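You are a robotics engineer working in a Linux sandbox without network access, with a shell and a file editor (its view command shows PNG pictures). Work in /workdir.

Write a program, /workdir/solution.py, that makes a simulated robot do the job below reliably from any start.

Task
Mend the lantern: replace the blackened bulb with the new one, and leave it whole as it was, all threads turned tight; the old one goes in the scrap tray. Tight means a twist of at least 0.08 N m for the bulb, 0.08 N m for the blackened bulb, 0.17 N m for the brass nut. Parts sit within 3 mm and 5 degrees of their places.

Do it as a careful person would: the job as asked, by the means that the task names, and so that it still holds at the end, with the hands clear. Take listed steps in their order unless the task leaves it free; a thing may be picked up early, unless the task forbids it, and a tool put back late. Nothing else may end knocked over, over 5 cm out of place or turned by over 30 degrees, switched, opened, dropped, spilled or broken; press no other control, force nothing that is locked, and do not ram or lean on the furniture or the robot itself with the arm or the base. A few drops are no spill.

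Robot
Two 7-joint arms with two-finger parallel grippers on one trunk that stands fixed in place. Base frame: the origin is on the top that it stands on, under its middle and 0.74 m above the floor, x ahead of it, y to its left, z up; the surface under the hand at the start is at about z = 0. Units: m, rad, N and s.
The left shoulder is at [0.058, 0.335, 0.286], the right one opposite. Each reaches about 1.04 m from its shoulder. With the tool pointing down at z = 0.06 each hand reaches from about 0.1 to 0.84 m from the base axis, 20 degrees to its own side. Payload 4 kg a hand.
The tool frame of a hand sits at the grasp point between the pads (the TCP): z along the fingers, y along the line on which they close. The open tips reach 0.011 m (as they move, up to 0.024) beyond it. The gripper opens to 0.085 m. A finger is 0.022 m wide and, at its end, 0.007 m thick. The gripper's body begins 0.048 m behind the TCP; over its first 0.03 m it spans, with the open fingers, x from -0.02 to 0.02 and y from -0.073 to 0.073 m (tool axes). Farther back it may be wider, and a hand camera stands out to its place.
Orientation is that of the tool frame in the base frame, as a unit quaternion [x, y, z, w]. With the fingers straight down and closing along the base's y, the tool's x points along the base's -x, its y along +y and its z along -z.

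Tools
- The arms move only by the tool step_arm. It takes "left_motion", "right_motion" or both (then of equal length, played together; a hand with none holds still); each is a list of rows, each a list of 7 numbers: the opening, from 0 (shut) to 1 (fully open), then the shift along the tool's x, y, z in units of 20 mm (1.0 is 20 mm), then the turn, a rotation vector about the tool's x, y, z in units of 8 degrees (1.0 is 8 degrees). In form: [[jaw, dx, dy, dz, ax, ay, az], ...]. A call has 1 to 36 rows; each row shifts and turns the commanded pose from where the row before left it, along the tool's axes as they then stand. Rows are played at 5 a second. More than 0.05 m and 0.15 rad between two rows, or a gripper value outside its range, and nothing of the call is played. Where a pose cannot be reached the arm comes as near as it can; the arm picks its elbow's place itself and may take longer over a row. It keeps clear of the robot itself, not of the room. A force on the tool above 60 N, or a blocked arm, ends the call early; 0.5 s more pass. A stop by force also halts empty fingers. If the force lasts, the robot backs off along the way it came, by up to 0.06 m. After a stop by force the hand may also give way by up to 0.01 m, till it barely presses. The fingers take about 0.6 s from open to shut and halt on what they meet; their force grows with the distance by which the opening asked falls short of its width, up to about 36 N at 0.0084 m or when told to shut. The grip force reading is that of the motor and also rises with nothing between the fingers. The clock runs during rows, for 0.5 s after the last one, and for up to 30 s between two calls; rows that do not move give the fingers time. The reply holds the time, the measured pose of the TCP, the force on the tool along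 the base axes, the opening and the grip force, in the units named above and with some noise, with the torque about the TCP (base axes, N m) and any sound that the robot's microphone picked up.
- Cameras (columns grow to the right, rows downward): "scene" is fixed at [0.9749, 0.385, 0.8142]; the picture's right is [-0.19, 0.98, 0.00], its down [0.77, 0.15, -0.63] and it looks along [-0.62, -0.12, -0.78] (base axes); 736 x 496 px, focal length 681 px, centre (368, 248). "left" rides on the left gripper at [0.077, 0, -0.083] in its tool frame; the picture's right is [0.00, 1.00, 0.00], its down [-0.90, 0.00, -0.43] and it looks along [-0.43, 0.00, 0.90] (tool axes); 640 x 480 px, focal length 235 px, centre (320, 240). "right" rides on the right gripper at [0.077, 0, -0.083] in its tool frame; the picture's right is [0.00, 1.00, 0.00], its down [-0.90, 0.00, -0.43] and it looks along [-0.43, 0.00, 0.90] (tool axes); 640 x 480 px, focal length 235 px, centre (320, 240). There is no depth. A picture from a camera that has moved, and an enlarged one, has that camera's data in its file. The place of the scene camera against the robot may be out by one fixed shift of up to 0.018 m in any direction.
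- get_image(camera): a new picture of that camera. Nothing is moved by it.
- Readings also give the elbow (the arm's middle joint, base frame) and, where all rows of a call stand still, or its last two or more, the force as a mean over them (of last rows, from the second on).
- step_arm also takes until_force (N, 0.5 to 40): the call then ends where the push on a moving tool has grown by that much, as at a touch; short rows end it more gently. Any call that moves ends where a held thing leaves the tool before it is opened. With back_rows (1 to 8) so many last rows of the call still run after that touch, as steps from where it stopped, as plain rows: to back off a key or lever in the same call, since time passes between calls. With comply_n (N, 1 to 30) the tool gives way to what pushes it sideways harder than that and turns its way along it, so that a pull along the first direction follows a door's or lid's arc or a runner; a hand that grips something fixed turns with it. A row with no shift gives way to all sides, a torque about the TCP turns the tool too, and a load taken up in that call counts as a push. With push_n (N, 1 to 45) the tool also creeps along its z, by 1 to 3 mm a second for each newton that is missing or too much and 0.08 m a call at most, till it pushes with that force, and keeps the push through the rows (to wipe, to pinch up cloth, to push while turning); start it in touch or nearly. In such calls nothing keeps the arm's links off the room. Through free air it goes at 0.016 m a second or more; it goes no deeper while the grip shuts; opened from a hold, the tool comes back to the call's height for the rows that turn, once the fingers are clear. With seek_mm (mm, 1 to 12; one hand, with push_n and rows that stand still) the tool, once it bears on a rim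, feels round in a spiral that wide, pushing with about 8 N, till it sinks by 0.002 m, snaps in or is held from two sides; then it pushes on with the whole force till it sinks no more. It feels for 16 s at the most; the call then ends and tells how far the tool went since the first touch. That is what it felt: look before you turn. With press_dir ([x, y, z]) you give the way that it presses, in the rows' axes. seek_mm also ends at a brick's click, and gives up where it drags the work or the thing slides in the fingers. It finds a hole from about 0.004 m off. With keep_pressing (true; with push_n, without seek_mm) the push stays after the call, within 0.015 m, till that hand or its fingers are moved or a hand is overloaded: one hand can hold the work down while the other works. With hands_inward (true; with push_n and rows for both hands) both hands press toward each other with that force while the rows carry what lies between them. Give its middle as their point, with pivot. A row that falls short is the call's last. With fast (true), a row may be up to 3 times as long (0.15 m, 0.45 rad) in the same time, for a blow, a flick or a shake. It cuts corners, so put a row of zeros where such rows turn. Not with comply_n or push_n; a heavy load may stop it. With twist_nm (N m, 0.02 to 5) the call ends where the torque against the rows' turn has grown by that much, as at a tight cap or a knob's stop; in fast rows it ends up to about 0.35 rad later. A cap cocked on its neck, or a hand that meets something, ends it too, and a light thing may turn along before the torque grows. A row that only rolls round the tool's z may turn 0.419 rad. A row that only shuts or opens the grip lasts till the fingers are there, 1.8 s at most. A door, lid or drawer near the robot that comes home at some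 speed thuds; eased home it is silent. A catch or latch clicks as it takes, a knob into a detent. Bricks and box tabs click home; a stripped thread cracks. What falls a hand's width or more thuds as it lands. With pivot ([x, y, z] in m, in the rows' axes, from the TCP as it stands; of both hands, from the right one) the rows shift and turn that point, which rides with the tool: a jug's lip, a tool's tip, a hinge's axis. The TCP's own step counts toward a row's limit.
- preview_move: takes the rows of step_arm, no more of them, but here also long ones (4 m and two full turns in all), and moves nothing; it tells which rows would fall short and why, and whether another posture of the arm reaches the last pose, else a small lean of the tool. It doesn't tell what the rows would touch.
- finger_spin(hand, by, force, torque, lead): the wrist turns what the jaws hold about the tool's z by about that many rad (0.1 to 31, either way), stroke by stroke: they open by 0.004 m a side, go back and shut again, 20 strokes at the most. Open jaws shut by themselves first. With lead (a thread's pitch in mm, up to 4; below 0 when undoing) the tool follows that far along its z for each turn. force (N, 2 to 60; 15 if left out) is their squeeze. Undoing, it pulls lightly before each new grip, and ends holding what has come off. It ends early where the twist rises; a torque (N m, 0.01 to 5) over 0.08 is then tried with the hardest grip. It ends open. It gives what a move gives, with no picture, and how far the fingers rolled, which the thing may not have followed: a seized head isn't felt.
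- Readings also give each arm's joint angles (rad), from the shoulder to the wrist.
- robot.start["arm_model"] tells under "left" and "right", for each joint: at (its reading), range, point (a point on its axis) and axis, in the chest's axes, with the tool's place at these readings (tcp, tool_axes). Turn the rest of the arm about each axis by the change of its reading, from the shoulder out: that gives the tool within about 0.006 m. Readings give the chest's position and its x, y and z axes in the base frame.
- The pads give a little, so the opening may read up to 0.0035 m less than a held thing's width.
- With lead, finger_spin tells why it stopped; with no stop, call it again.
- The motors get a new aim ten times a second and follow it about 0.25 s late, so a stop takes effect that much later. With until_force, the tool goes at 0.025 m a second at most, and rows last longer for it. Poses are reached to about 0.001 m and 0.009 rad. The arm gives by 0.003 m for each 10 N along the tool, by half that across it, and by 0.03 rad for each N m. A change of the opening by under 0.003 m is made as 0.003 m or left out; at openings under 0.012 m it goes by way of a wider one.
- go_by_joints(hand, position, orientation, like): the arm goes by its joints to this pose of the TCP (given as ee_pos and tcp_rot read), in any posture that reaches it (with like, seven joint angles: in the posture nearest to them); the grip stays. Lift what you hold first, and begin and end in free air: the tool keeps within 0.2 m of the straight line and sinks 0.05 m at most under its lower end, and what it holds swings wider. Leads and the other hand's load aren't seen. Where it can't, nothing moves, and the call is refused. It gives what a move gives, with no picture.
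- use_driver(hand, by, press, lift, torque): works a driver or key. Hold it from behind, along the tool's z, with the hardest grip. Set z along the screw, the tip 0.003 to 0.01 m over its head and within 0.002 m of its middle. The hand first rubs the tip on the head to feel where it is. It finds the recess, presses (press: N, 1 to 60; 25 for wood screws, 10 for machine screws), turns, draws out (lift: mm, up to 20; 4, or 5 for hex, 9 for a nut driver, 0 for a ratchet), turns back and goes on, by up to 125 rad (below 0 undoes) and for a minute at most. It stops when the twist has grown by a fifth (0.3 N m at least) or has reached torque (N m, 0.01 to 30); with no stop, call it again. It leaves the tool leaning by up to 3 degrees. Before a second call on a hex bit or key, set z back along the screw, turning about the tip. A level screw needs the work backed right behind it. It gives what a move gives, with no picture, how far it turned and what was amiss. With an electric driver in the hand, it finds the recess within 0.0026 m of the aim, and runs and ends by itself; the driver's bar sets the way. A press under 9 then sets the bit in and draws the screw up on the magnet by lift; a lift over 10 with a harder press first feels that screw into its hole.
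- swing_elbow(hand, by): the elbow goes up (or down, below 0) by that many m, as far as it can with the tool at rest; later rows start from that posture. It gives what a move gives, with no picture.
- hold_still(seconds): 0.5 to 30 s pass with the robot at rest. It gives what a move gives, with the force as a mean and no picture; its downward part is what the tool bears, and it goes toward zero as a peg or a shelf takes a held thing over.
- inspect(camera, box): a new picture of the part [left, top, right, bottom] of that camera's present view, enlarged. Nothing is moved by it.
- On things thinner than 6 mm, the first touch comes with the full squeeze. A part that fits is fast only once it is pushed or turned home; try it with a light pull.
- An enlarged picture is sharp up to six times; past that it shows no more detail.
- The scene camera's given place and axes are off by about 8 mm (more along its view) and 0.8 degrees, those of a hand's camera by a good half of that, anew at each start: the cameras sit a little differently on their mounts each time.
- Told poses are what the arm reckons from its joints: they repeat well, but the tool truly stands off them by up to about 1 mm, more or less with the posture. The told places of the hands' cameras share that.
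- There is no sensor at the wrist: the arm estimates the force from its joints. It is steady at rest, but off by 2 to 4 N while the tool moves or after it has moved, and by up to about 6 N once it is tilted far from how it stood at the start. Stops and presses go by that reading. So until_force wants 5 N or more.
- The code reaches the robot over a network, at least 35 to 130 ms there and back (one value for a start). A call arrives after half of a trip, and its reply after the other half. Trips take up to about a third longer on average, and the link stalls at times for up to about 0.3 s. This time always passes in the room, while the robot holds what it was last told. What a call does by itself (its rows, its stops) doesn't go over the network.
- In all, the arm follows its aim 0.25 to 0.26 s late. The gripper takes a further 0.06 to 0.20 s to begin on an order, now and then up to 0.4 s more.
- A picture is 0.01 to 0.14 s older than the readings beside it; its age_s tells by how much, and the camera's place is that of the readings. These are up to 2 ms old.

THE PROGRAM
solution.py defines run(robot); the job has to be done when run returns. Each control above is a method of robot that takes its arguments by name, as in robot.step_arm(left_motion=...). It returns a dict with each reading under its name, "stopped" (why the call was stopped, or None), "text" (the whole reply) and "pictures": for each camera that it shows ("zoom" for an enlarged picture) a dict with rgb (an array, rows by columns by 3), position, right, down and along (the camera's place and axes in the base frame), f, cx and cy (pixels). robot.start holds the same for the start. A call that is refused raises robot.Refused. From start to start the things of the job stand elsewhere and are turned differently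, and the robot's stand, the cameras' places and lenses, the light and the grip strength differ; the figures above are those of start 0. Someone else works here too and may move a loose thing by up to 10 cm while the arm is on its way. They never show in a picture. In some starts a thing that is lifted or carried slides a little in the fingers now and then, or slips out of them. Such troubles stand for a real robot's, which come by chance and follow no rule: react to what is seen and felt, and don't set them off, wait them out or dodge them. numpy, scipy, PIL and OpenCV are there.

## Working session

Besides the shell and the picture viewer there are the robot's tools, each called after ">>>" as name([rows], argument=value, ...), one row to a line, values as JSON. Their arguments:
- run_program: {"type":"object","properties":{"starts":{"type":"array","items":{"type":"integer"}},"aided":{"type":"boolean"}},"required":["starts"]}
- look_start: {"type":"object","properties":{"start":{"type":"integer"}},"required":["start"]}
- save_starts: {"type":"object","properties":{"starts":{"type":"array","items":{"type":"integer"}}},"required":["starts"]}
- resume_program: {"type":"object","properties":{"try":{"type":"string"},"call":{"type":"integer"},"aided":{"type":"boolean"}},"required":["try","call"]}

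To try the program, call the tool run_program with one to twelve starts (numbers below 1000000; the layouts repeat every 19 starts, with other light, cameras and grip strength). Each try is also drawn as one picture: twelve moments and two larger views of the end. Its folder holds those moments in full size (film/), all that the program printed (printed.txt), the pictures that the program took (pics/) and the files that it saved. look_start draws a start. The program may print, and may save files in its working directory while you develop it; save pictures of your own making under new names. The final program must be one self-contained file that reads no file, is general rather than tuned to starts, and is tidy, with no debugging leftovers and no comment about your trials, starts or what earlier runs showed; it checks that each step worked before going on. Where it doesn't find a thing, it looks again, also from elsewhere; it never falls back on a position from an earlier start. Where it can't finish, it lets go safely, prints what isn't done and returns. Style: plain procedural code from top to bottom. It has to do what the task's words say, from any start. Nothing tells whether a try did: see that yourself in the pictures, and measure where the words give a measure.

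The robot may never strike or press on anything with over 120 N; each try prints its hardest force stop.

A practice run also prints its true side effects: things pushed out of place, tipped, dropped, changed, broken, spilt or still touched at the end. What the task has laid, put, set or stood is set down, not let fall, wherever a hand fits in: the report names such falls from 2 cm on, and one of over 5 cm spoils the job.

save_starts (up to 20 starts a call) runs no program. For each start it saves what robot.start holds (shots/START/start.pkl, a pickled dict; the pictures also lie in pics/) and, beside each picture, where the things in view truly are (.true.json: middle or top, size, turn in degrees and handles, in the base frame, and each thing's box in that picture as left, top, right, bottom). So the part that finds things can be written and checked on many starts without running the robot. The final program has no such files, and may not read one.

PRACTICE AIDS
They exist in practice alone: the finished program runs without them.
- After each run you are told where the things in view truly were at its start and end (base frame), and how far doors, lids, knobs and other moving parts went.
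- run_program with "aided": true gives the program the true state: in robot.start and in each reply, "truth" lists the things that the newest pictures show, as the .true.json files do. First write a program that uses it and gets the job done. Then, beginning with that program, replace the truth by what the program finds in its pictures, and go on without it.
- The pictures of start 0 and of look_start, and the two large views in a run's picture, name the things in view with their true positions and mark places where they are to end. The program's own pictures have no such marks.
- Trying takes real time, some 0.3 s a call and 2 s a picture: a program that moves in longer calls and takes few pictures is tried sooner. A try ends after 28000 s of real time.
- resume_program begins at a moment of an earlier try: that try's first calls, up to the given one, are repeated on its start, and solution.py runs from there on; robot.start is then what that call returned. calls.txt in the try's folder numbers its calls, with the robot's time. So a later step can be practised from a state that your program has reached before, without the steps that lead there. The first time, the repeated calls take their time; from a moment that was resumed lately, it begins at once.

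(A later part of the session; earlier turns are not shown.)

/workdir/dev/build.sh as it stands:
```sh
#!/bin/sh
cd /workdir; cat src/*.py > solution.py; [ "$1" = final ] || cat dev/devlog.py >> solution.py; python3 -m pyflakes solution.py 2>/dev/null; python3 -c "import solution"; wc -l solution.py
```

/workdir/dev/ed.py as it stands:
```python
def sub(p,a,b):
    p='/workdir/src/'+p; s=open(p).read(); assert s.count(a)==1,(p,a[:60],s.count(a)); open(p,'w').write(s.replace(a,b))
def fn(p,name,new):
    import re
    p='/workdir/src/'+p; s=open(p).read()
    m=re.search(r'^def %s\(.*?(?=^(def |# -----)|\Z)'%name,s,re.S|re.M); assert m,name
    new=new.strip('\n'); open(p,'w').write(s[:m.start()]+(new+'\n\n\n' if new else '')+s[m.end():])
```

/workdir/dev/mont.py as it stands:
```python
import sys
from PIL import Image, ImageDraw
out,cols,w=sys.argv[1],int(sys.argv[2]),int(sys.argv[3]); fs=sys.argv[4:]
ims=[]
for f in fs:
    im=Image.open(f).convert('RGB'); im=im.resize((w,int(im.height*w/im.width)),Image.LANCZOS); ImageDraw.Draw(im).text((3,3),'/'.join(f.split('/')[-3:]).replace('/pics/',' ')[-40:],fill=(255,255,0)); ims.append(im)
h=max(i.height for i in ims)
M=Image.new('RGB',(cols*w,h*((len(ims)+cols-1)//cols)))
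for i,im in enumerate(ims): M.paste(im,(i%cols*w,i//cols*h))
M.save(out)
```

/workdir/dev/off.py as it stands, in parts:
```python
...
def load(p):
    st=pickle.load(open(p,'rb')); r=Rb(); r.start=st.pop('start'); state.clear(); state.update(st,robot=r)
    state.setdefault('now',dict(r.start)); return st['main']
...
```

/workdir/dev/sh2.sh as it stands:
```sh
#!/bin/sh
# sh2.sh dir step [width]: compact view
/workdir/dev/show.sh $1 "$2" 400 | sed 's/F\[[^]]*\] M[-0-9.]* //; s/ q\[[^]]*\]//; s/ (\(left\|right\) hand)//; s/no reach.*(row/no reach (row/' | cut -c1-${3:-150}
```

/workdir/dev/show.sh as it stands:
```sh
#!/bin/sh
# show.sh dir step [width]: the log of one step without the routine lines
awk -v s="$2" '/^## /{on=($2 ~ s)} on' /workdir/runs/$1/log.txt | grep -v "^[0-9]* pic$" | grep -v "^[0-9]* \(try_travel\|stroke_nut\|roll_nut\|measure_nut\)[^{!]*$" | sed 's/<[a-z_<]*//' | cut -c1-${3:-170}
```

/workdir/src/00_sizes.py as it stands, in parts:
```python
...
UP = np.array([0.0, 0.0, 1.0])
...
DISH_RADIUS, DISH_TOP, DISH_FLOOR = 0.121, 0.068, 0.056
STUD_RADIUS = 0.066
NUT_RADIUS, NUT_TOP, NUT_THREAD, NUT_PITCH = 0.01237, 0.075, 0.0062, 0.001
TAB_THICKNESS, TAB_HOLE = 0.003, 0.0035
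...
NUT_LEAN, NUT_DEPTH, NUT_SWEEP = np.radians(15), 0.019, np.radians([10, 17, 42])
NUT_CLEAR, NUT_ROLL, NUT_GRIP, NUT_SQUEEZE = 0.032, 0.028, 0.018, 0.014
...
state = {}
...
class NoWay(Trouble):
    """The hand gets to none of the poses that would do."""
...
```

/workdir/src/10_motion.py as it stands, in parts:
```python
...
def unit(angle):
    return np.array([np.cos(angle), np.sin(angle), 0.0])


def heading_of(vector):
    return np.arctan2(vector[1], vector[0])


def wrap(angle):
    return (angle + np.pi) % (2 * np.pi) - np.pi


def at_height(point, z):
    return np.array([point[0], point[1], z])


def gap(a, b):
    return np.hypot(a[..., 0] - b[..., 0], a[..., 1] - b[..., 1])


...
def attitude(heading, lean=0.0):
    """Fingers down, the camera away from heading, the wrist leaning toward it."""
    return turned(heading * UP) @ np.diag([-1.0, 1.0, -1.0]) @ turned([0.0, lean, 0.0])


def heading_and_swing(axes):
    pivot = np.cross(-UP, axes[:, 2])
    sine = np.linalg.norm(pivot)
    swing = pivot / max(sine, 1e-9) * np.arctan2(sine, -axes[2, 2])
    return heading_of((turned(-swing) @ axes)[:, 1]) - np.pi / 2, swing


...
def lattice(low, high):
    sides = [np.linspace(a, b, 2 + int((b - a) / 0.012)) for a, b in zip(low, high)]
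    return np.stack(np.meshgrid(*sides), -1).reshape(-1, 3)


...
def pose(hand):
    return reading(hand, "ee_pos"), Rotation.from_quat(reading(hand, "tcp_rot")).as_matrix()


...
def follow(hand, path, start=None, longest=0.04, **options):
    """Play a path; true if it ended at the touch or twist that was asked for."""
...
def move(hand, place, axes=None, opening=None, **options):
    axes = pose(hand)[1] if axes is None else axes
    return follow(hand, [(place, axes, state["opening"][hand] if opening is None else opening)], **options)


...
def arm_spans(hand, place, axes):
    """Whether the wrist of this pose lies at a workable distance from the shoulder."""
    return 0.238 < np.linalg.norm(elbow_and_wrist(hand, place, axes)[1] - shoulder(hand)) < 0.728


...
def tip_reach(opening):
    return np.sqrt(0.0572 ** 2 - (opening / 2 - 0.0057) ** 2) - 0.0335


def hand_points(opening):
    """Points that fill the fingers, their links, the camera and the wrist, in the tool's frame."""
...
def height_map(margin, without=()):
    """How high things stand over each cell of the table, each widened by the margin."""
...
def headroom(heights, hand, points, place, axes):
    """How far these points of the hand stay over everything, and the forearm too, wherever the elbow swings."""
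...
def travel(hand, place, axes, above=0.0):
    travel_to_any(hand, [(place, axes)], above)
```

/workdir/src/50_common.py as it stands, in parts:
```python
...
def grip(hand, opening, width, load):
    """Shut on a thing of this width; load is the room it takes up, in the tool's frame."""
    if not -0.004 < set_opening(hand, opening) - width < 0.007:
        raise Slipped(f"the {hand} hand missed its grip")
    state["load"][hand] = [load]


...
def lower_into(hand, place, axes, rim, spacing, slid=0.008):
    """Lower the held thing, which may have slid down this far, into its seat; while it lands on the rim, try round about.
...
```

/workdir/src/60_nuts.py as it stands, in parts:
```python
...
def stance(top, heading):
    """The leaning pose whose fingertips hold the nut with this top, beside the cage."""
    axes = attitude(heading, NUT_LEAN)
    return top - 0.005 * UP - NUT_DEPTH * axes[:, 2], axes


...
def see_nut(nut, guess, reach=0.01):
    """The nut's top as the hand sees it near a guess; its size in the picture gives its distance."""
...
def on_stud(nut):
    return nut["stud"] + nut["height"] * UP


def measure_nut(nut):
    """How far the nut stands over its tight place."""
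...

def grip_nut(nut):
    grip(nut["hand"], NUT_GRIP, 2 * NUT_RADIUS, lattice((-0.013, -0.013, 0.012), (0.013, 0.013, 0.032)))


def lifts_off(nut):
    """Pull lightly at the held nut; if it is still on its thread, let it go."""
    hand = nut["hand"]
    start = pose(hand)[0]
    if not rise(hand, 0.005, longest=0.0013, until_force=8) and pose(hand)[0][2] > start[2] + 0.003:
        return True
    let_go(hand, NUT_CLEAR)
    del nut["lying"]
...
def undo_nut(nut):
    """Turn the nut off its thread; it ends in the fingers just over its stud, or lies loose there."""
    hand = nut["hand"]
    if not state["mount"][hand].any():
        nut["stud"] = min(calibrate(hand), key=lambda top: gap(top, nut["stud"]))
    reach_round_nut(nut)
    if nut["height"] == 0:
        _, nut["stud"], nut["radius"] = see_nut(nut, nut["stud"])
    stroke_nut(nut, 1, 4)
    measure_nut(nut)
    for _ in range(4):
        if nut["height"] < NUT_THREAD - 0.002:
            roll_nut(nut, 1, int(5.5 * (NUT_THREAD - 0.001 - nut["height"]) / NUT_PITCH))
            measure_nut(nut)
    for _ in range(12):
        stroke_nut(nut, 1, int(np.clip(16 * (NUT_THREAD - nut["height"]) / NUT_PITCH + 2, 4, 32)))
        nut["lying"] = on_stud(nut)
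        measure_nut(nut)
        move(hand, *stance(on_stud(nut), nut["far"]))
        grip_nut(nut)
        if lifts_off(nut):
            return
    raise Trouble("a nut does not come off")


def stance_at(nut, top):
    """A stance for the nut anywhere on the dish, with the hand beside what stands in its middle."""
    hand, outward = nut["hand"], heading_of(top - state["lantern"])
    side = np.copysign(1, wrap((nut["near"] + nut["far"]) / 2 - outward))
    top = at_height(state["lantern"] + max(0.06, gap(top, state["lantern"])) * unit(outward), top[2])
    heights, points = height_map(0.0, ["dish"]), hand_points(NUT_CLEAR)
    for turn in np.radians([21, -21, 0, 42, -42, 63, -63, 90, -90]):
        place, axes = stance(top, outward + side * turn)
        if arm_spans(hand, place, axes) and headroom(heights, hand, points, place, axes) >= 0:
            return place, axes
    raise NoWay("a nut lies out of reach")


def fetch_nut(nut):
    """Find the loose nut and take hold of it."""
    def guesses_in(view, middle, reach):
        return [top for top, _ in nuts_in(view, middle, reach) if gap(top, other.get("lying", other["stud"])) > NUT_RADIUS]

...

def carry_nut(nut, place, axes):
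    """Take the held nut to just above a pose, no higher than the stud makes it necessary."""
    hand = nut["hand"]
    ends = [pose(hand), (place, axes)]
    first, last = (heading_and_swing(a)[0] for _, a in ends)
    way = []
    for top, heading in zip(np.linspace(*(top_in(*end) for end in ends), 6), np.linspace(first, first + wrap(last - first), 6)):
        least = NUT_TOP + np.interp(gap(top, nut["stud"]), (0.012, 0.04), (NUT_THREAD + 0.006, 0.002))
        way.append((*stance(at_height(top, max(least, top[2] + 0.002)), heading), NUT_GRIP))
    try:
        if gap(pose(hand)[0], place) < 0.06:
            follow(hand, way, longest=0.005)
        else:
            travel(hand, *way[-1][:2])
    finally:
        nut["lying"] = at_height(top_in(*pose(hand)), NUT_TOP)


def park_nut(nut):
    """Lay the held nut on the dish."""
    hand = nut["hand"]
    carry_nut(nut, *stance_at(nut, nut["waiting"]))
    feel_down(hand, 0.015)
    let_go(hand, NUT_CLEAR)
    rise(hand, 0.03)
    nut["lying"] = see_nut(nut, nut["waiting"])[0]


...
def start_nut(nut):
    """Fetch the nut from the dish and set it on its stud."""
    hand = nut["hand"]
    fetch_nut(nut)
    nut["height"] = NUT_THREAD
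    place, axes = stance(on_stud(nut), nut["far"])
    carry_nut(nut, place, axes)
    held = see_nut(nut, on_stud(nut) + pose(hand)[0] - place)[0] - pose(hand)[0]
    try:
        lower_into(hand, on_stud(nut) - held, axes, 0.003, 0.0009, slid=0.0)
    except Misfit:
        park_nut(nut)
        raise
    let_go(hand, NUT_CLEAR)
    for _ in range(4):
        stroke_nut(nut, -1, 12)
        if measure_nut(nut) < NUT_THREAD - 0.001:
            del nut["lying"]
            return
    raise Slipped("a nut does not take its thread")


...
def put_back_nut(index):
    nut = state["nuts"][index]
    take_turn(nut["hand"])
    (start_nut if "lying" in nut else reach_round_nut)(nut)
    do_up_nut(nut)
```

```bash
cd /workdir && dev/sh2.sh 031_start81 "put_back_cage" 190 | grep -v "no reach" | grep -v " land " | head -70; dev/sh2.sh 031_start88 "put_back_cage" 190 | grep -v "no reach" | grep -v " land " | head -30
```

```text
## put_back_cage at call 310 t774
315 set_opening r t778 173.8 -365.6 240.5 y163 l0 w49.9/0 e18
  = sight_cage [ 0.382  -0.6888  0.0015]
  = find [ 0.382  -0.6888  0.0015]
324 close_in r t786 381.6 -688.9 166.3 y132 l0 w49.9/0 e-10
325 close_in r t788 383.0 -689.2 136.8 y131 l0 w49.9/0 e-11
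326 set_opening r t789 383.1 -689.1 136.8 y131 l0 w22.1/30 e-11 {cage [ 383 -689   64] y-139 t0 hand[-0.  -0.1 72.8]}
327 put_back_cage r t790 382.6 -689.0 157.2 y131 l0 w22.1/30 e-11 {cage [ 383 -689   84] y-139 t0 hand[ 0.4 -0.4 73.2]}
  = cage_in_hand ([-0.0005 -0.0001  0.1352], 0.00202)
330 try_travel r t792 382.6 -688.7 172.2 y131 l0 w22.1/31 e-10 {cage [ 383 -689  100] y-139 t0 hand[ 0.6 -0.2 72.2]}
331 try_travel r t796 248.3 -387.5 320.9 y-135 l0 w22.1/30 e15 {cage [ 248 -387  248] y-45 t0 hand[ 0.5 -0.6 72.9]}
332 try_travel r t797 248.2 -387.5 317.5 y-135 l0 w22.1/30 e15 {cage [ 248 -387  245] y-45 t0 hand[ 0.3 -0.4 72.5]}
333 lower_into r t802 247.7 -388.2 216.0 y-135 l0 w22.1/30 e8 {cage [ 248 -388  144] y-47 t0 hand[ 0.1 -0.2 72. ]}
338 feel_down r t808 249.4 -387.8 201.7 y-135 l0 w22.1/30 e6 !row 11: force {cage [ 249 -387  130] y-47 t1 hand[ 0.3 -1.3 71.7]}
342 feel_down r t814 249.6 -387.9 201.7 y-135 l0 w22.1/29 e5 !row 10: force {cage [ 249 -387  130] y-47 t1 hand[ 0.5 -0.6 71.7]}
345 feel_down r t818 246.7 -389.0 201.6 y-134 l0 w22.1/29 e6 !row 10: force {cage [ 247 -389  130] y-47 t1 hand[ 0.3 -0.  71.6]}
349 feel_down r t824 247.5 -386.1 202.1 y-135 l0 w22.1/29 e5 !row 9: force {cage [ 247 -386  131] y-47 t0 hand[-0.1  0.1 71.1]}
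354 feel_down r t830 249.3 -388.3 202.3 y-135 l0 w22.1/29 e5 !row 10: force {cage [ 248 -389  131] y-47 t1 hand[-1.1 -0.  71.3]}
359 feel_down r t836 247.1 -386.9 202.1 y-135 l1 w22.1/29 e5 !row 9: force {cage [ 246 -388  131] y-47 t2 hand[-0.9 -0.1 71.1]}
364 feel_down r t842 248.3 -388.7 201.7 y-134 l0 w22.1/29 e5 !row 9: force {cage [ 248 -390  131] y-47 t1 hand[-0.9  0.9 70.7]}
369 feel_down r t848 251.6 -385.7 201.0 y-134 l0 w22.1/28 e5 !row 11: force {cage [ 250 -386  130] y-48 t2 hand[-1.1 -1.1 71. ]}
373 feel_down r t853 246.1 -390.2 203.4 y-134 l0 w22.1/29 e5 !row 9: force {cage [ 245 -391  133] y-48 t1 hand[-1.1  0.3 70.4]}
378 feel_down r t859 248.4 -386.2 201.6 y-134 l0 w22.1/29 e5 !row 10: force {cage [ 248 -387  131] y-48 t1 hand[-1.1  0.5 70.6]}
383 feel_down r t866 250.7 -386.2 201.7 y-135 l0 w21.6/29 e4 !row 10: force {cage [ 249 -387  131] y-48 t2 hand[-1.5 -0.1 70.7]}
386 feel_down r t870 246.3 -388.4 200.3 y-134 l0 w21.6/29 e5 !row 10: force {cage [ 246 -390  130] y-48 t2 hand[-1.2  0.5 70.3]}
391 feel_down r t876 246.6 -388.8 200.3 y-135 l0 w21.6/29 e4 !row 10: force {cage [ 246 -390  130] y-49 t2 hand[-1.2  0.2 70.3]}
392 set_aside r t878 247.3 -389.9 218.7 y-135 l0 w21.6/29 e6 {cage [ 247 -391  148] y-49 t2 hand[-0.9  0.3 70.7]}
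393 set_aside r t880 247.0 -389.6 307.6 y-135 l0 w21.6/28 e10 {cage [ 247 -391  237] y-49 t2 hand[-0.9  0.7 70.6]}
395 try_travel r t881 247.2 -389.8 322.4 y-135 l0 w21.6/29 e11 {cage [ 247 -391  252] y-49 t2 hand[-0.9  0.4 70.4]}
396 try_travel r t886 384.4 -687.9 170.6 y132 l0 w21.6/29 e-6 {cage [ 383 -687  100] y-141 t1 hand[-1.6  0.6 70.6]}
397 feel_down r t890 384.1 -687.5 135.6 y132 l0 w21.6/29 e-6 !row 21: force {cage [ 383 -687   65] y-141 t1 hand[-0.9  0.7 70.6]}
398 set_opening r t892 384.1 -687.5 135.5 y132 l0 w50.4/0 e-6 {cage [ 382 -686   64] y-141 t0 hand[-2.3  0.7 71.5]}
399 leave r t892 384.4 -687.3 185.6 y132 l0 w50.4/0 e-6
  RAISE put_back_cage Misfit('a part does not go into its seat') ['wrapped', 'put_back_cage', 'lower_into']
400 _run_code r t894 384.5 -687.4 185.2 y132 l0 w50.4/0 e-6
## put_back_cage at call 400 t894
404 set_opening r t898 174.6 -364.7 239.3 y163 l0 w50.4/0 e13
  = sight_cage [ 0.3818 -0.6856  0.0015]
  = find [ 0.3818 -0.6856  0.0015]
413 close_in r t906 382.3 -685.1 167.1 y130 l0 w50.4/0 e-5
414 close_in r t908 381.4 -685.7 136.2 y130 l0 w50.4/0 e-6
415 set_opening r t909 381.2 -685.8 137.2 y130 l0 w22.1/29 e-6
416 put_back_cage r t910 381.4 -686.1 156.8 y130 l0 w22.1/30 e-6 {cage [ 382 -687   84] y-141 t0 hand[ 0.8 -0.1 72.8]}
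  = cage_in_hand ([ 0.0003 -0.0007  0.1351], -0.00094)
419 try_travel r t912 381.4 -686.0 172.1 y130 l0 w22.1/29 e-6 {cage [ 382 -687   99] y-141 t0 hand[ 1.  -0.1 73.1]}
420 try_travel r t916 247.4 -389.0 320.9 y-135 l0 w22.1/29 e11 {cage [ 248 -387  248] y-45 t0 hand[ 1.2 -1.1 72.9]}
421 try_travel r t917 247.7 -388.8 318.4 y-134 l0 w21.6/28 e11 {cage [ 249 -388  242] y-47 t0 hand[ 1.2 -0.2 76.4]}
422 lower_into r t922 246.3 -389.2 215.2 y-134 l0 w21.6/28 e5 {cage [ 246 -388  139] y-47 t1 hand[ 0.6 -0.4 76.2]}
425 feel_down r t925 248.1 -388.9 206.9 y-134 l0 w21.6/28 e4 !row 7: force {cage [ 248 -388  131] y-47 t0 hand[ 0.3 -1.2 75.9]}
430 feel_down r t932 249.9 -388.2 206.0 y-134 l0 w21.6/28 e4 !row 10: force {cage [ 249 -387  130] y-47 t1 hand[ 0.5 -1.7 76. ]}
433 feel_down r t936 247.0 -390.4 207.2 y-134 l0 w21.6/28 e4 !row 10: force {cage [ 248 -389  131] y-47 t0 hand[ 1.2 -0.3 76.2]}
438 feel_down r t942 247.6 -388.0 206.5 y-134 l0 w21.6/29 e4 !row 11: force {cage [ 248 -387  131] y-47 t0 hand[ 0.4 -0.5 75.5]}
443 feel_down r t949 249.5 -389.6 206.8 y-134 l0 w21.6/29 e4 !row 10: force {cage [ 250 -389  131] y-47 t1 hand[ 0.6 -0.1 75.8]}
447 feel_down r t954 246.2 -388.1 206.8 y-135 l1 w21.6/28 e4 !row 10: force {cage [ 247 -388  131] y-48 t1 hand[-0.   0.1 75.8]}
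452 feel_down r t960 248.3 -391.4 206.8 y-134 l0 w21.6/28 e3 !row 10: force {cage [ 248 -391  131] y-47 t1 hand[-0.1 -0.6 75.8]}
457 feel_down r t967 249.5 -387.9 206.2 y-135 l1 w21.6/28 e3 !row 11: force {cage [ 249 -387  131] y-48 t1 hand[-0.8 -1.1 75.2]}
462 feel_down r t972 245.9 -391.1 207.2 y-134 l0 w21.6/28 e3 !row 9: force {cage [ 245 -391  132] y-47 t1 hand[-0.7 -0.8 75.2]}
466 feel_down r t978 248.8 -387.3 207.0 y-135 l0 w21.6/28 e3 !row 10: force {cage [ 248 -387  131] y-48 t1 hand[-0.6 -1.  76. ]}
469 feel_down r t982 250.0 -388.5 206.7 y-134 l0 w21.6/27 e3 !row 10: force {cage [ 250 -389  131] y-47 t1 hand[-0.4  0.2 75.7]}
474 feel_down r t988 244.7 -390.0 206.2 y-134 l0 w21.6/28 e3 !row 11: force {cage [ 245 -390  131] y-47 t1 hand[-0.3  0.2 75.2]}
479 feel_down r t995 247.5 -391.4 207.1 y-134 l0 w21.6/28 e3 !row 10: force {cage [ 247 -391  132] y-48 t1 hand[-0.5 -0.7 75.1]}
480 set_aside r t996 246.8 -391.1 225.2 y-134 l0 w21.6/28 e4 {cage [ 247 -391  150] y-48 t1 hand[-0.3  0.  75.2]}
481 set_aside r t998 246.8 -390.8 307.6 y-134 l0 w21.6/28 e6 {cage [ 247 -390  232] y-48 t1 hand[ 0.2 -0.5 75.6]}
483 try_travel r t999 246.9 -391.1 322.2 y-134 l0 w21.6/28 e6 {cage [ 247 -391  247] y-48 t1 hand[-0.3 -0.  75.2]}
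484 try_travel r t1004 383.9 -688.4 172.2 y132 l1 w21.6/28 e-2 {cage [ 384 -689   97] y-141 t1 hand[-0.3 -0.5 75.2]}
485 feel_down r t1008 383.6 -688.9 139.9 y132 l1 w21.6/29 e-2 !row 19: force {cage [ 384 -689   65] y-141 t1 hand[-0.4 -0.7 74.9]}
486 set_opening r t1009 383.6 -688.9 139.9 y132 l1 w50.4/0 e-2 {cage [ 384 -689   64] y-141 t0 hand[-0.4 -0.7 75.9]}
487 leave r t1010 383.7 -688.6 190.1 y132 l1 w50.4/0 e-2
  RAISE put_back_cage Misfit('a part does not go into its seat') ['wrapped', 'put_back_cage', 'lower_into']
488 _run_code r t1012 383.7 -688.6 190.0 y132 l1 w50.4/0 e-2
## put_back_cage at call 306 t804
311 set_opening r t810 173.6 -366.5 240.1 y163 l0 w50.3/0 e-14
  = sight_cage [ 0.496  -0.7417  0.0015]
  = find [ 0.496  -0.7417  0.0015]
320 close_in r t818 496.5 -742.5 167.5 y134 l0 w50.3/0 e22
321 close_in r t820 495.4 -741.0 136.3 y135 l0 w50.3/0 e22
322 set_opening r t821 495.6 -741.0 136.5 y135 l0 w21.9/32 e22
323 put_back_cage r t823 495.4 -741.7 156.7 y135 l0 w21.9/31 e22 {cage [ 497 -742   84] y-136 t0 hand[ 1.9 -0.7 72.7]}
  = cage_in_hand ([0.0022 0.0006 0.1355], -0.00475)
326 try_travel r t824 495.5 -741.1 171.8 y135 l0 w21.6/30 e22 {cage [ 497 -742  101] y-140 t1 hand[ 2.3 -0.2 70.8]}
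327 try_travel r t828 246.5 -387.9 319.7 y-134 l1 w21.6/30 e-7 {cage [ 248 -387  248] y-49 t1 hand[ 2.2  0.  71.7]}
328 try_travel r t829 245.6 -390.3 318.3 y-135 l0 w21.6/31 e-8 {cage [ 247 -390  247] y-49 t1 hand[ 1.6  0.5 71.3]}
329 lower_into r t834 245.6 -389.9 216.6 y-134 l1 w21.6/30 e-5 {cage [ 247 -389  145] y-49 t1 hand[ 2.3  0.3 71.6]}
332 feel_down r t838 246.2 -389.1 202.3 y-135 l1 w21.6/31 e-4 !row 9: force {cage [ 247 -388  131] y-49 t0 hand[ 2.3  0.2 71.3]}
337 feel_down r t844 247.3 -389.3 203.1 y-135 l0 w21.6/30 e-4 !row 10: force {cage [ 249 -388  132] y-49 t0 hand[ 2.7  0.1 71.1]}
342 feel_down r t851 245.8 -390.7 202.2 y-134 l1 w21.6/30 e-4 !row 10: force {cage [ 247 -390  131] y-49 t0 hand[ 2.   0.3 71.2]}
347 feel_down r t857 245.9 -387.7 202.1 y-135 l0 w21.6/30 e-4 !row 10: force {cage [ 247 -386  131] y-49 t0 hand[ 2.3 -0.4 71.1]}
352 feel_down r t864 247.5 -390.3 202.1 y-135 l0 w21.6/30 e-4 !row 10: force {cage [ 249 -389  131] y-49 t0 hand[ 2.3  0.1 71.1]}
357 feel_down r t870 244.4 -389.6 202.2 y-135 l1 w21.6/30 e-4 !row 10: force {cage [ 245 -389  131] y-49 t0 hand[ 2.1  0.1 71.2]}
362 feel_down r t877 246.0 -391.4 202.2 y-134 l1 w21.6/30 e-4 !row 10: force {cage [ 247 -391  131] y-49 t0 hand[ 1.7  0.1 71.2]}
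366 feel_down r t882 248.7 -387.8 201.5 y-134 l0 w21.6/30 e-4 !row 11: force {cage [ 250 -386  130] y-49 t1 hand[ 2.6 -0.2 71.5]}
371 feel_down r t889 243.7 -391.0 202.1 y-135 l0 w21.6/31 e-4 !row 10: force {cage [ 245 -390  131] y-49 t1 hand[ 2.   0.5 71.1]}
376 feel_down r t895 247.0 -387.4 202.1 y-135 l1 w21.6/30 e-4 !row 9: force {cage [ 248 -386  131] y-49 t0 hand[ 2.3 -0.3 71.1]}
380 feel_down r t900 247.8 -388.7 202.1 y-134 l1 w21.6/30 e-4 !row 10: force {cage [ 249 -388  131] y-49 t0 hand[ 2.1  0.4 71.1]}
385 feel_down r t906 243.5 -390.3 201.9 y-134 l1 w21.6/30 e-4 !row 10: force {cage [ 245 -389  131] y-49 t0 hand[ 2.7  0.2 70.9]}
390 feel_down r t912 245.0 -393.0 201.9 y-134 l0 w21.6/30 e-4 !row 9: force {cage [ 246 -392  131] y-49 t0 hand[ 1.8 -0.3 70.9]}
391 set_aside r t914 244.6 -392.8 219.8 y-134 l0 w21.6/30 e-5 {cage [ 246 -392  149] y-49 t0 hand[ 1.8  0.1 70.8]}
392 set_aside r t916 244.3 -393.0 307.8 y-134 l0 w21.6/31 e-8 {cage [ 246 -392  237] y-49 t0 hand[ 2.2  0.2 70.8]}
394 try_travel r t917 244.9 -391.9 322.2 y-134 l0 w21.6/30 e-8 {cage [ 246 -391  251] y-49 t0 hand[ 1.7 -0.2 71.2]}
395 try_travel r t921 498.7 -734.2 201.1 y137 l0 w21.6/31 e21 {cage [ 500 -735  131] y-137 t1 hand[ 2.  -0.1 70.1]}
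```

```bash
cd /workdir && for s in 85 81 88 95; do n=$(grep -m1 "## put_back_nut" runs/031_start$s/log.txt | sed 's/.*call \([0-9]*\).*/\1/'); echo $s $n; ls runs/031_start$s/pics/*.png | tail -22 | sed 's/.*\///' | tr '\n' ' '; echo; done; python3 dev/mont.py /tmp/m.png 3 520 runs/031_start85/pics/018_zoom.png $(ls runs/031_start85/pics/*.png | tail -10 | head -5)
```

```text
85 390
304_right.png 313_right.png 318_zoom.png 321_zoom.png 325_zoom.png 341_zoom.png 344_zoom.png 349_zoom.png 381_zoom.png 386_zoom.png 391_zoom.png 411_zoom.png 417_zoom.png 426_zoom.png 441_zoom.png 453_zoom.png 463_zoom.png 473_zoom.png 483_zoom.png 493_zoom.png 503_zoom.png 514_zoom.png 
81 514
358_zoom.png 363_zoom.png 372_zoom.png 449_zoom.png 454_zoom.png 464_zoom.png 540_zoom.png 545_zoom.png 554_zoom.png 568_zoom.png 573_zoom.png 588_zoom.png 597_zoom.png 616_zoom.png 642_zoom.png 651_zoom.png 656_zoom.png 669_zoom.png 678_zoom.png 696_zoom.png 702_zoom.png 729_zoom.png 
88 427
278_zoom.png 282_zoom.png 317_zoom.png 321_zoom.png 325_zoom.png 354_zoom.png 359_zoom.png 368_zoom.png 450_zoom.png 455_zoom.png 464_zoom.png 479_zoom.png 485_zoom.png 500_zoom.png 521_zoom.png 551_zoom.png 560_zoom.png 566_zoom.png 581_zoom.png 600_zoom.png 608_zoom.png 635_zoom.png 
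95 295
233_left.png 242_left.png 247_zoom.png 251_zoom.png 283_zoom.png 287_zoom.png 291_zoom.png 309_zoom.png 314_zoom.png 323_zoom.png 341_zoom.png 346_zoom.png 360_zoom.png 368_zoom.png 388_zoom.png 414_zoom.png 421_zoom.png 427_zoom.png 439_zoom.png 461_zoom.png 467_zoom.png 493_zoom.png 
```

View /tmp/m.png

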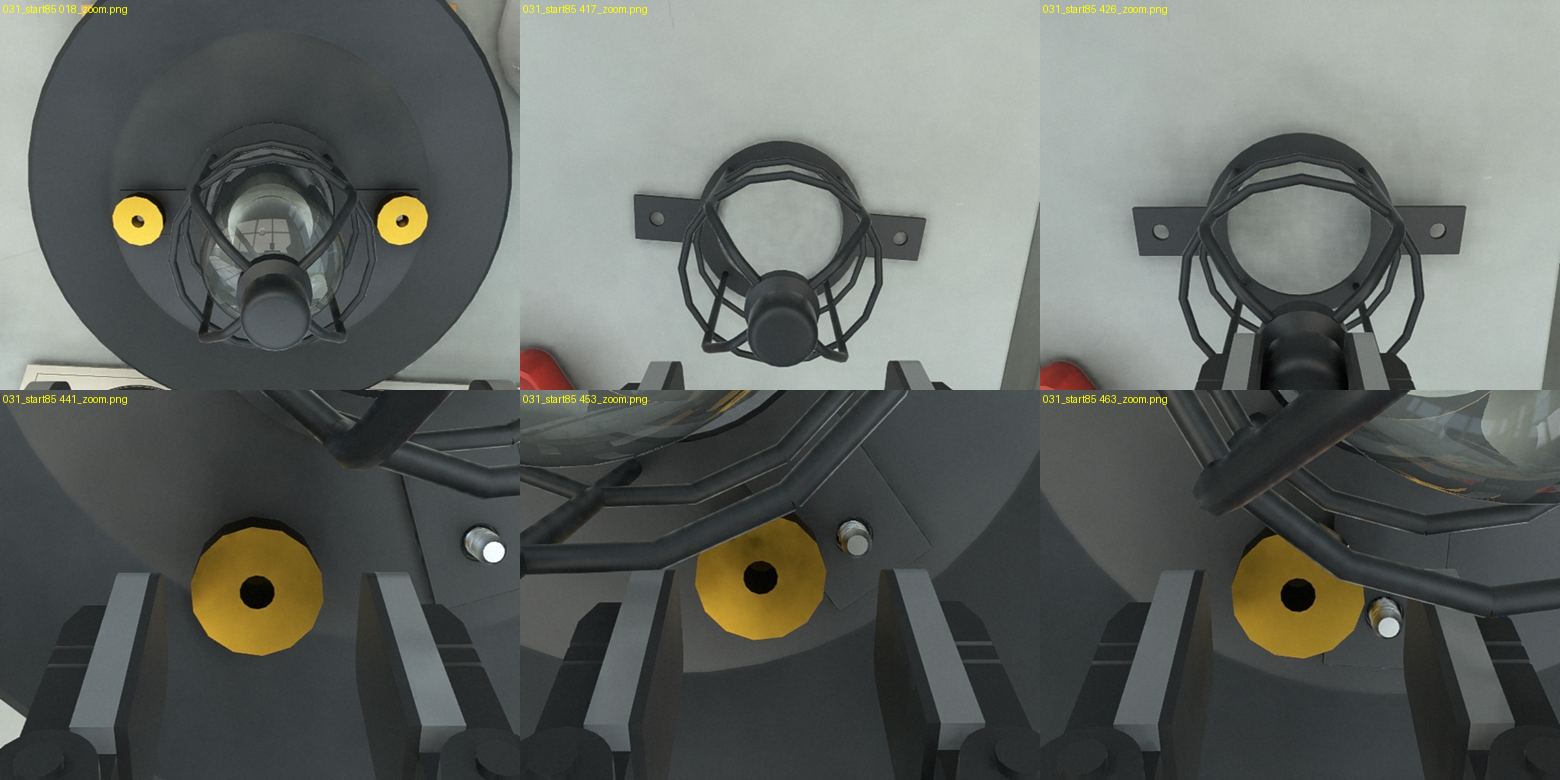

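```bash
cd /workdir && cat > /tmp/e4.py <<'E'
import sys; sys.path.insert(0,'dev')
from ed import *
sub('00_sizes.py','STUD_RADIUS = 0.066\n','STUD_RADIUS, STUD_TOP = 0.066, 0.0665\n')
fn('60_nuts.py','top_in','')
fn('60_nuts.py','grip_nut','''
def grip_nut(nut):
    place, axes = pose(nut["hand"])
    nut["held"] = axes.T @ (nut["lying"] - place)
    grip(nut["hand"], NUT_GRIP, 2 * NUT_RADIUS, lattice((-0.013, -0.013, 0.012), (0.013, 0.013, 0.032)))


def held_top(nut):
    place, axes = pose(nut["hand"])
    return place + axes @ nut["held"]
''')
fn('60_nuts.py','stance_at','''
def stance_at(nut, top):
    """The deepest grip on the nut anywhere on the dish, with the hand beside what stands in its middle and over the stud."""
    hand, outward = nut["hand"], heading_of(top - state["lantern"])
    side = np.copysign(1, wrap((nut["near"] + nut["far"]) / 2 - outward))
    heights, points, grips = height_map(0.0, ["dish"]), hand_points(NUT_CLEAR), []
    for heading in outward + side * np.radians([21, -21, 0, 32, -32, 42, -42, 63, -63, 90, -90]):
        for shift in (0.0, 0.0035, 0.007):
            place, axes = stance(top + shift * unit(heading), heading)
            x, y, z = axes.T @ (at_height(nut["stud"], STUD_TOP) - place)
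            lift = max(0.0, tip_reach(NUT_CLEAR) + 0.001 - z) if abs(x) < 0.015 and 0.012 < abs(y) < 0.029 else 0.0
            if arm_spans(hand, place, axes) and headroom(heights, hand, points, place + lift * UP, axes) >= 0:
                grips.append((lift + 0.3 * shift, (place + lift * UP, axes)))
    if not grips:
        raise NoWay("a nut lies out of reach")
    return min(grips, key=lambda each: each[0])[1]
''')
fn('60_nuts.py','carry_nut','''
def carry_nut(nut, goal, heading):
    """Take the held nut to just above a place for its top, no higher than the stud makes it necessary."""
    hand = nut["hand"]
    first, way = heading_and_swing(pose(hand)[1])[0], []
    for top, turn in zip(np.linspace(held_top(nut), goal, 6), np.linspace(0, wrap(heading - first), 6)):
        least = NUT_TOP + np.interp(gap(top, nut["stud"]), (0.012, 0.04), (NUT_THREAD + 0.006, 0.002))
        axes = attitude(first + turn, NUT_LEAN)
        way.append((at_height(top, max(least, top[2] + 0.002)) - axes @ nut["held"], axes, NUT_GRIP))
    try:
        if gap(held_top(nut), goal) < 0.06:
            follow(hand, way, longest=0.005)
        else:
            travel(hand, *way[-1][:2])
    finally:
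        nut["lying"] = at_height(held_top(nut), NUT_TOP)
''')
sub('60_nuts.py','carry_nut(nut, *stance_at(nut, nut["waiting"]))','carry_nut(nut, nut["waiting"], heading_and_swing(stance_at(nut, nut["waiting"])[1])[0])')
sub('60_nuts.py','''    place, axes = stance(on_stud(nut), nut["far"])
    carry_nut(nut, place, axes)
    held = see_nut(nut, on_stud(nut) + pose(hand)[0] - place)[0] - pose(hand)[0]
    try:
        lower_into(hand, on_stud(nut) - held, axes, 0.003, 0.0009, slid=0.0)''','''    carry_nut(nut, on_stud(nut), nut["far"])
    place = pose(hand)[0] + on_stud(nut) - see_nut(nut, held_top(nut))[0]
    try:
        lower_into(hand, place, attitude(nut["far"], NUT_LEAN), 0.003, 0.0009, slid=0.0)''')
sub('60_nuts.py','''        nut["lying"] = on_stud(nut)
        measure_nut(nut)
        move(hand, *stance(on_stud(nut), nut["far"]))
''','''        nut["lying"] = on_stud(nut)
        measure_nut(nut)
        nut["lying"] = on_stud(nut)
        move(hand, *stance(on_stud(nut), nut["far"]))
''')
E
python3 /tmp/e4.py; dev/build.sh; cat > /tmp/t16.py <<'E'
exec(open("dev/off.py").read())
np.set_printoptions(precision=3,suppress=True)
import time
load(sorted(glob.glob('runs/031_start85/state_*put_back_nut.pkl'))[0])
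L=state['lantern']
for nut in state['nuts']:
  print(nut['hand'])
  o=heading_of(nut['stud']-L); sd=np.sign(wrap(heading_of(nut['waiting']-L)-o))
  for r in (0.055,0.058,0.062,0.066,0.07,0.074,0.08):
    row=[]
    for ang in (-25,-18,14,18,22,26,30,38):
        top=at_height(L+r*unit(o+sd*np.radians(ang)),0.072)
        if gap(top,nut['stud'])<0.0155: row.append(' '*14); continue
        t=time.time()
        try: p,a=stance_at(nut,top)
        except NoWay: row.append('none'.ljust(14)); continue
        h=heading_and_swing(a)[0]; n=stance(top,h)[0]
        row.append('%3d:%3d s%.0f l%.1f'%(ang,np.degrees(wrap(h-heading_of(top-L)))*sd,gap(p,n)*1000,(p-n)[2]*1000))
    print(r,' | '.join(row))
print(time.time()-t)
E
python3 /tmp/t16.py
```

```text
1681 solution.py
left
0.055 -25:  0 s4 l4.5 | -18:  0 s4 l5.2 |  14:-21 s7 l0.0 |  18:  0 s3 l5.2 |  22: 21 s7 l1.6 |  26:  0 s3 l4.3 |  30:  0 s4 l0.0 |  38:  0 s3 l0.0
0.058 -25:-20 s7 l0.0 | -18:-20 s7 l1.6 |  14:-31 s7 l-0.0 |  18: 21 s7 l1.6 |  22: 21 s7 l0.8 |  26: 21 s7 l0.0 |  30:  0 s0 l0.0 |  38:  0 s0 l-0.0
0.062 -25:-20 s4 l0.0 | -18:-31 s7 l0.0 |  14: 31 s7 l0.6 |  18: 31 s7 l0.0 |  22: 21 s4 l0.8 |  26: 21 s4 l0.0 |  30:  0 s0 l0.0 |  38:  0 s0 l0.0
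0.066 -25:-21 s0 l0.0 | -18:-31 s4 l0.0 |  14: 31 s4 l0.6 |  18: 31 s4 l0.0 |  22: 21 s0 l0.7 |  26: 21 s0 l0.0 |  30:-21 s0 l-0.0 |  38:-21 s0 l0.0
0.07 -25: 21 s0 l0.0 | -18:-31 s0 l0.0 |  14: 31 s0 l0.0 |  18: 31 s0 l0.0 |  22: 21 s0 l0.0 |  26: 21 s0 l0.0 |  30:-21 s0 l-0.0 |  38:-21 s0 l0.0
0.074 -25: 21 s0 l0.0 | -18:-20 s0 l-0.0 |  14: 21 s0 l0.0 |  18: 21 s0 l0.0 |  22: 21 s0 l0.0 |  26: 21 s0 l0.0 |  30:-21 s0 l-0.0 |  38:-20 s0 l0.0
0.08 -25: 21 s0 l0.0 | -18:-21 s0 l0.0 |  14: 21 s0 l0.0 |  18: 21 s0 l0.0 |  22: 21 s0 l0.0 |  26: 20 s0 l0.0 |  30:-21 s0 l-0.0 |  38:-21 s0 l0.0
right
0.055 -25:  0 s3 l4.7 | -18:  0 s3 l5.5 |  14:  0 s3 l5.8 |  18: 21 s7 l2.5 |  22: 20 s7 l1.7 |  26:  0 s0 l0.0 |  30:  0 s0 l0.0 |  38:  0 s4 l0.0
0.058 -25:-20 s7 l0.4 | -18:-21 s7 l1.8 |  14:-31 s7 l0.0 |  18: 21 s7 l1.8 |  22: 20 s4 l1.9 |  26:  0 s0 l0.0 |  30:  0 s0 l0.0 |  38:  0 s0 l0.0
0.062 -25:-21 s4 l0.3 | -18:-31 s7 l0.0 |  14: 31 s7 l0.8 |  18: 31 s7 l0.0 |  22: 20 s0 l1.8 |  26:  0 s0 l0.0 |  30: 21 s0 l0.0 |  38:  0 s0 l0.0
0.066 -25:-21 s0 l0.3 | -18:-31 s4 l0.0 |  14: 31 s4 l0.8 |  18: 31 s4 l0.0 |  22: 31 s0 l0.0 |  26: 21 s0 l0.0 |  30:-21 s0 l0.0 |  38:-21 s0 l0.0
0.07 -25: 21 s0 l0.0 | -18:-31 s0 l0.0 |  14: 31 s0 l0.0 |  18: 31 s0 l0.0 |  22: 20 s0 l0.0 |  26: 21 s0 l0.0 |  30:-21 s0 l0.0 |  38:-21 s0 l0.0
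0.074 -25: 20 s0 l0.0 | -18:-21 s0 l0.0 |  14: 21 s0 l0.0 |  18: 21 s0 l0.0 |  22: 20 s0 l0.0 |  26: 21 s0 l0.0 |  30:-21 s0 l0.0 |  38:-21 s0 l0.0
0.08 -25: 20 s0 l0.0 | -18:-21 s0 l0.0 |  14: 20 s0 l0.0 |  18: 20 s0 l0.0 |  22: 20 s0 l0.0 |  26: 20 s0 l0.0 |  30:-21 s0 l0.0 |  38:-21 s0 l0.0
0.016454458236694336
```

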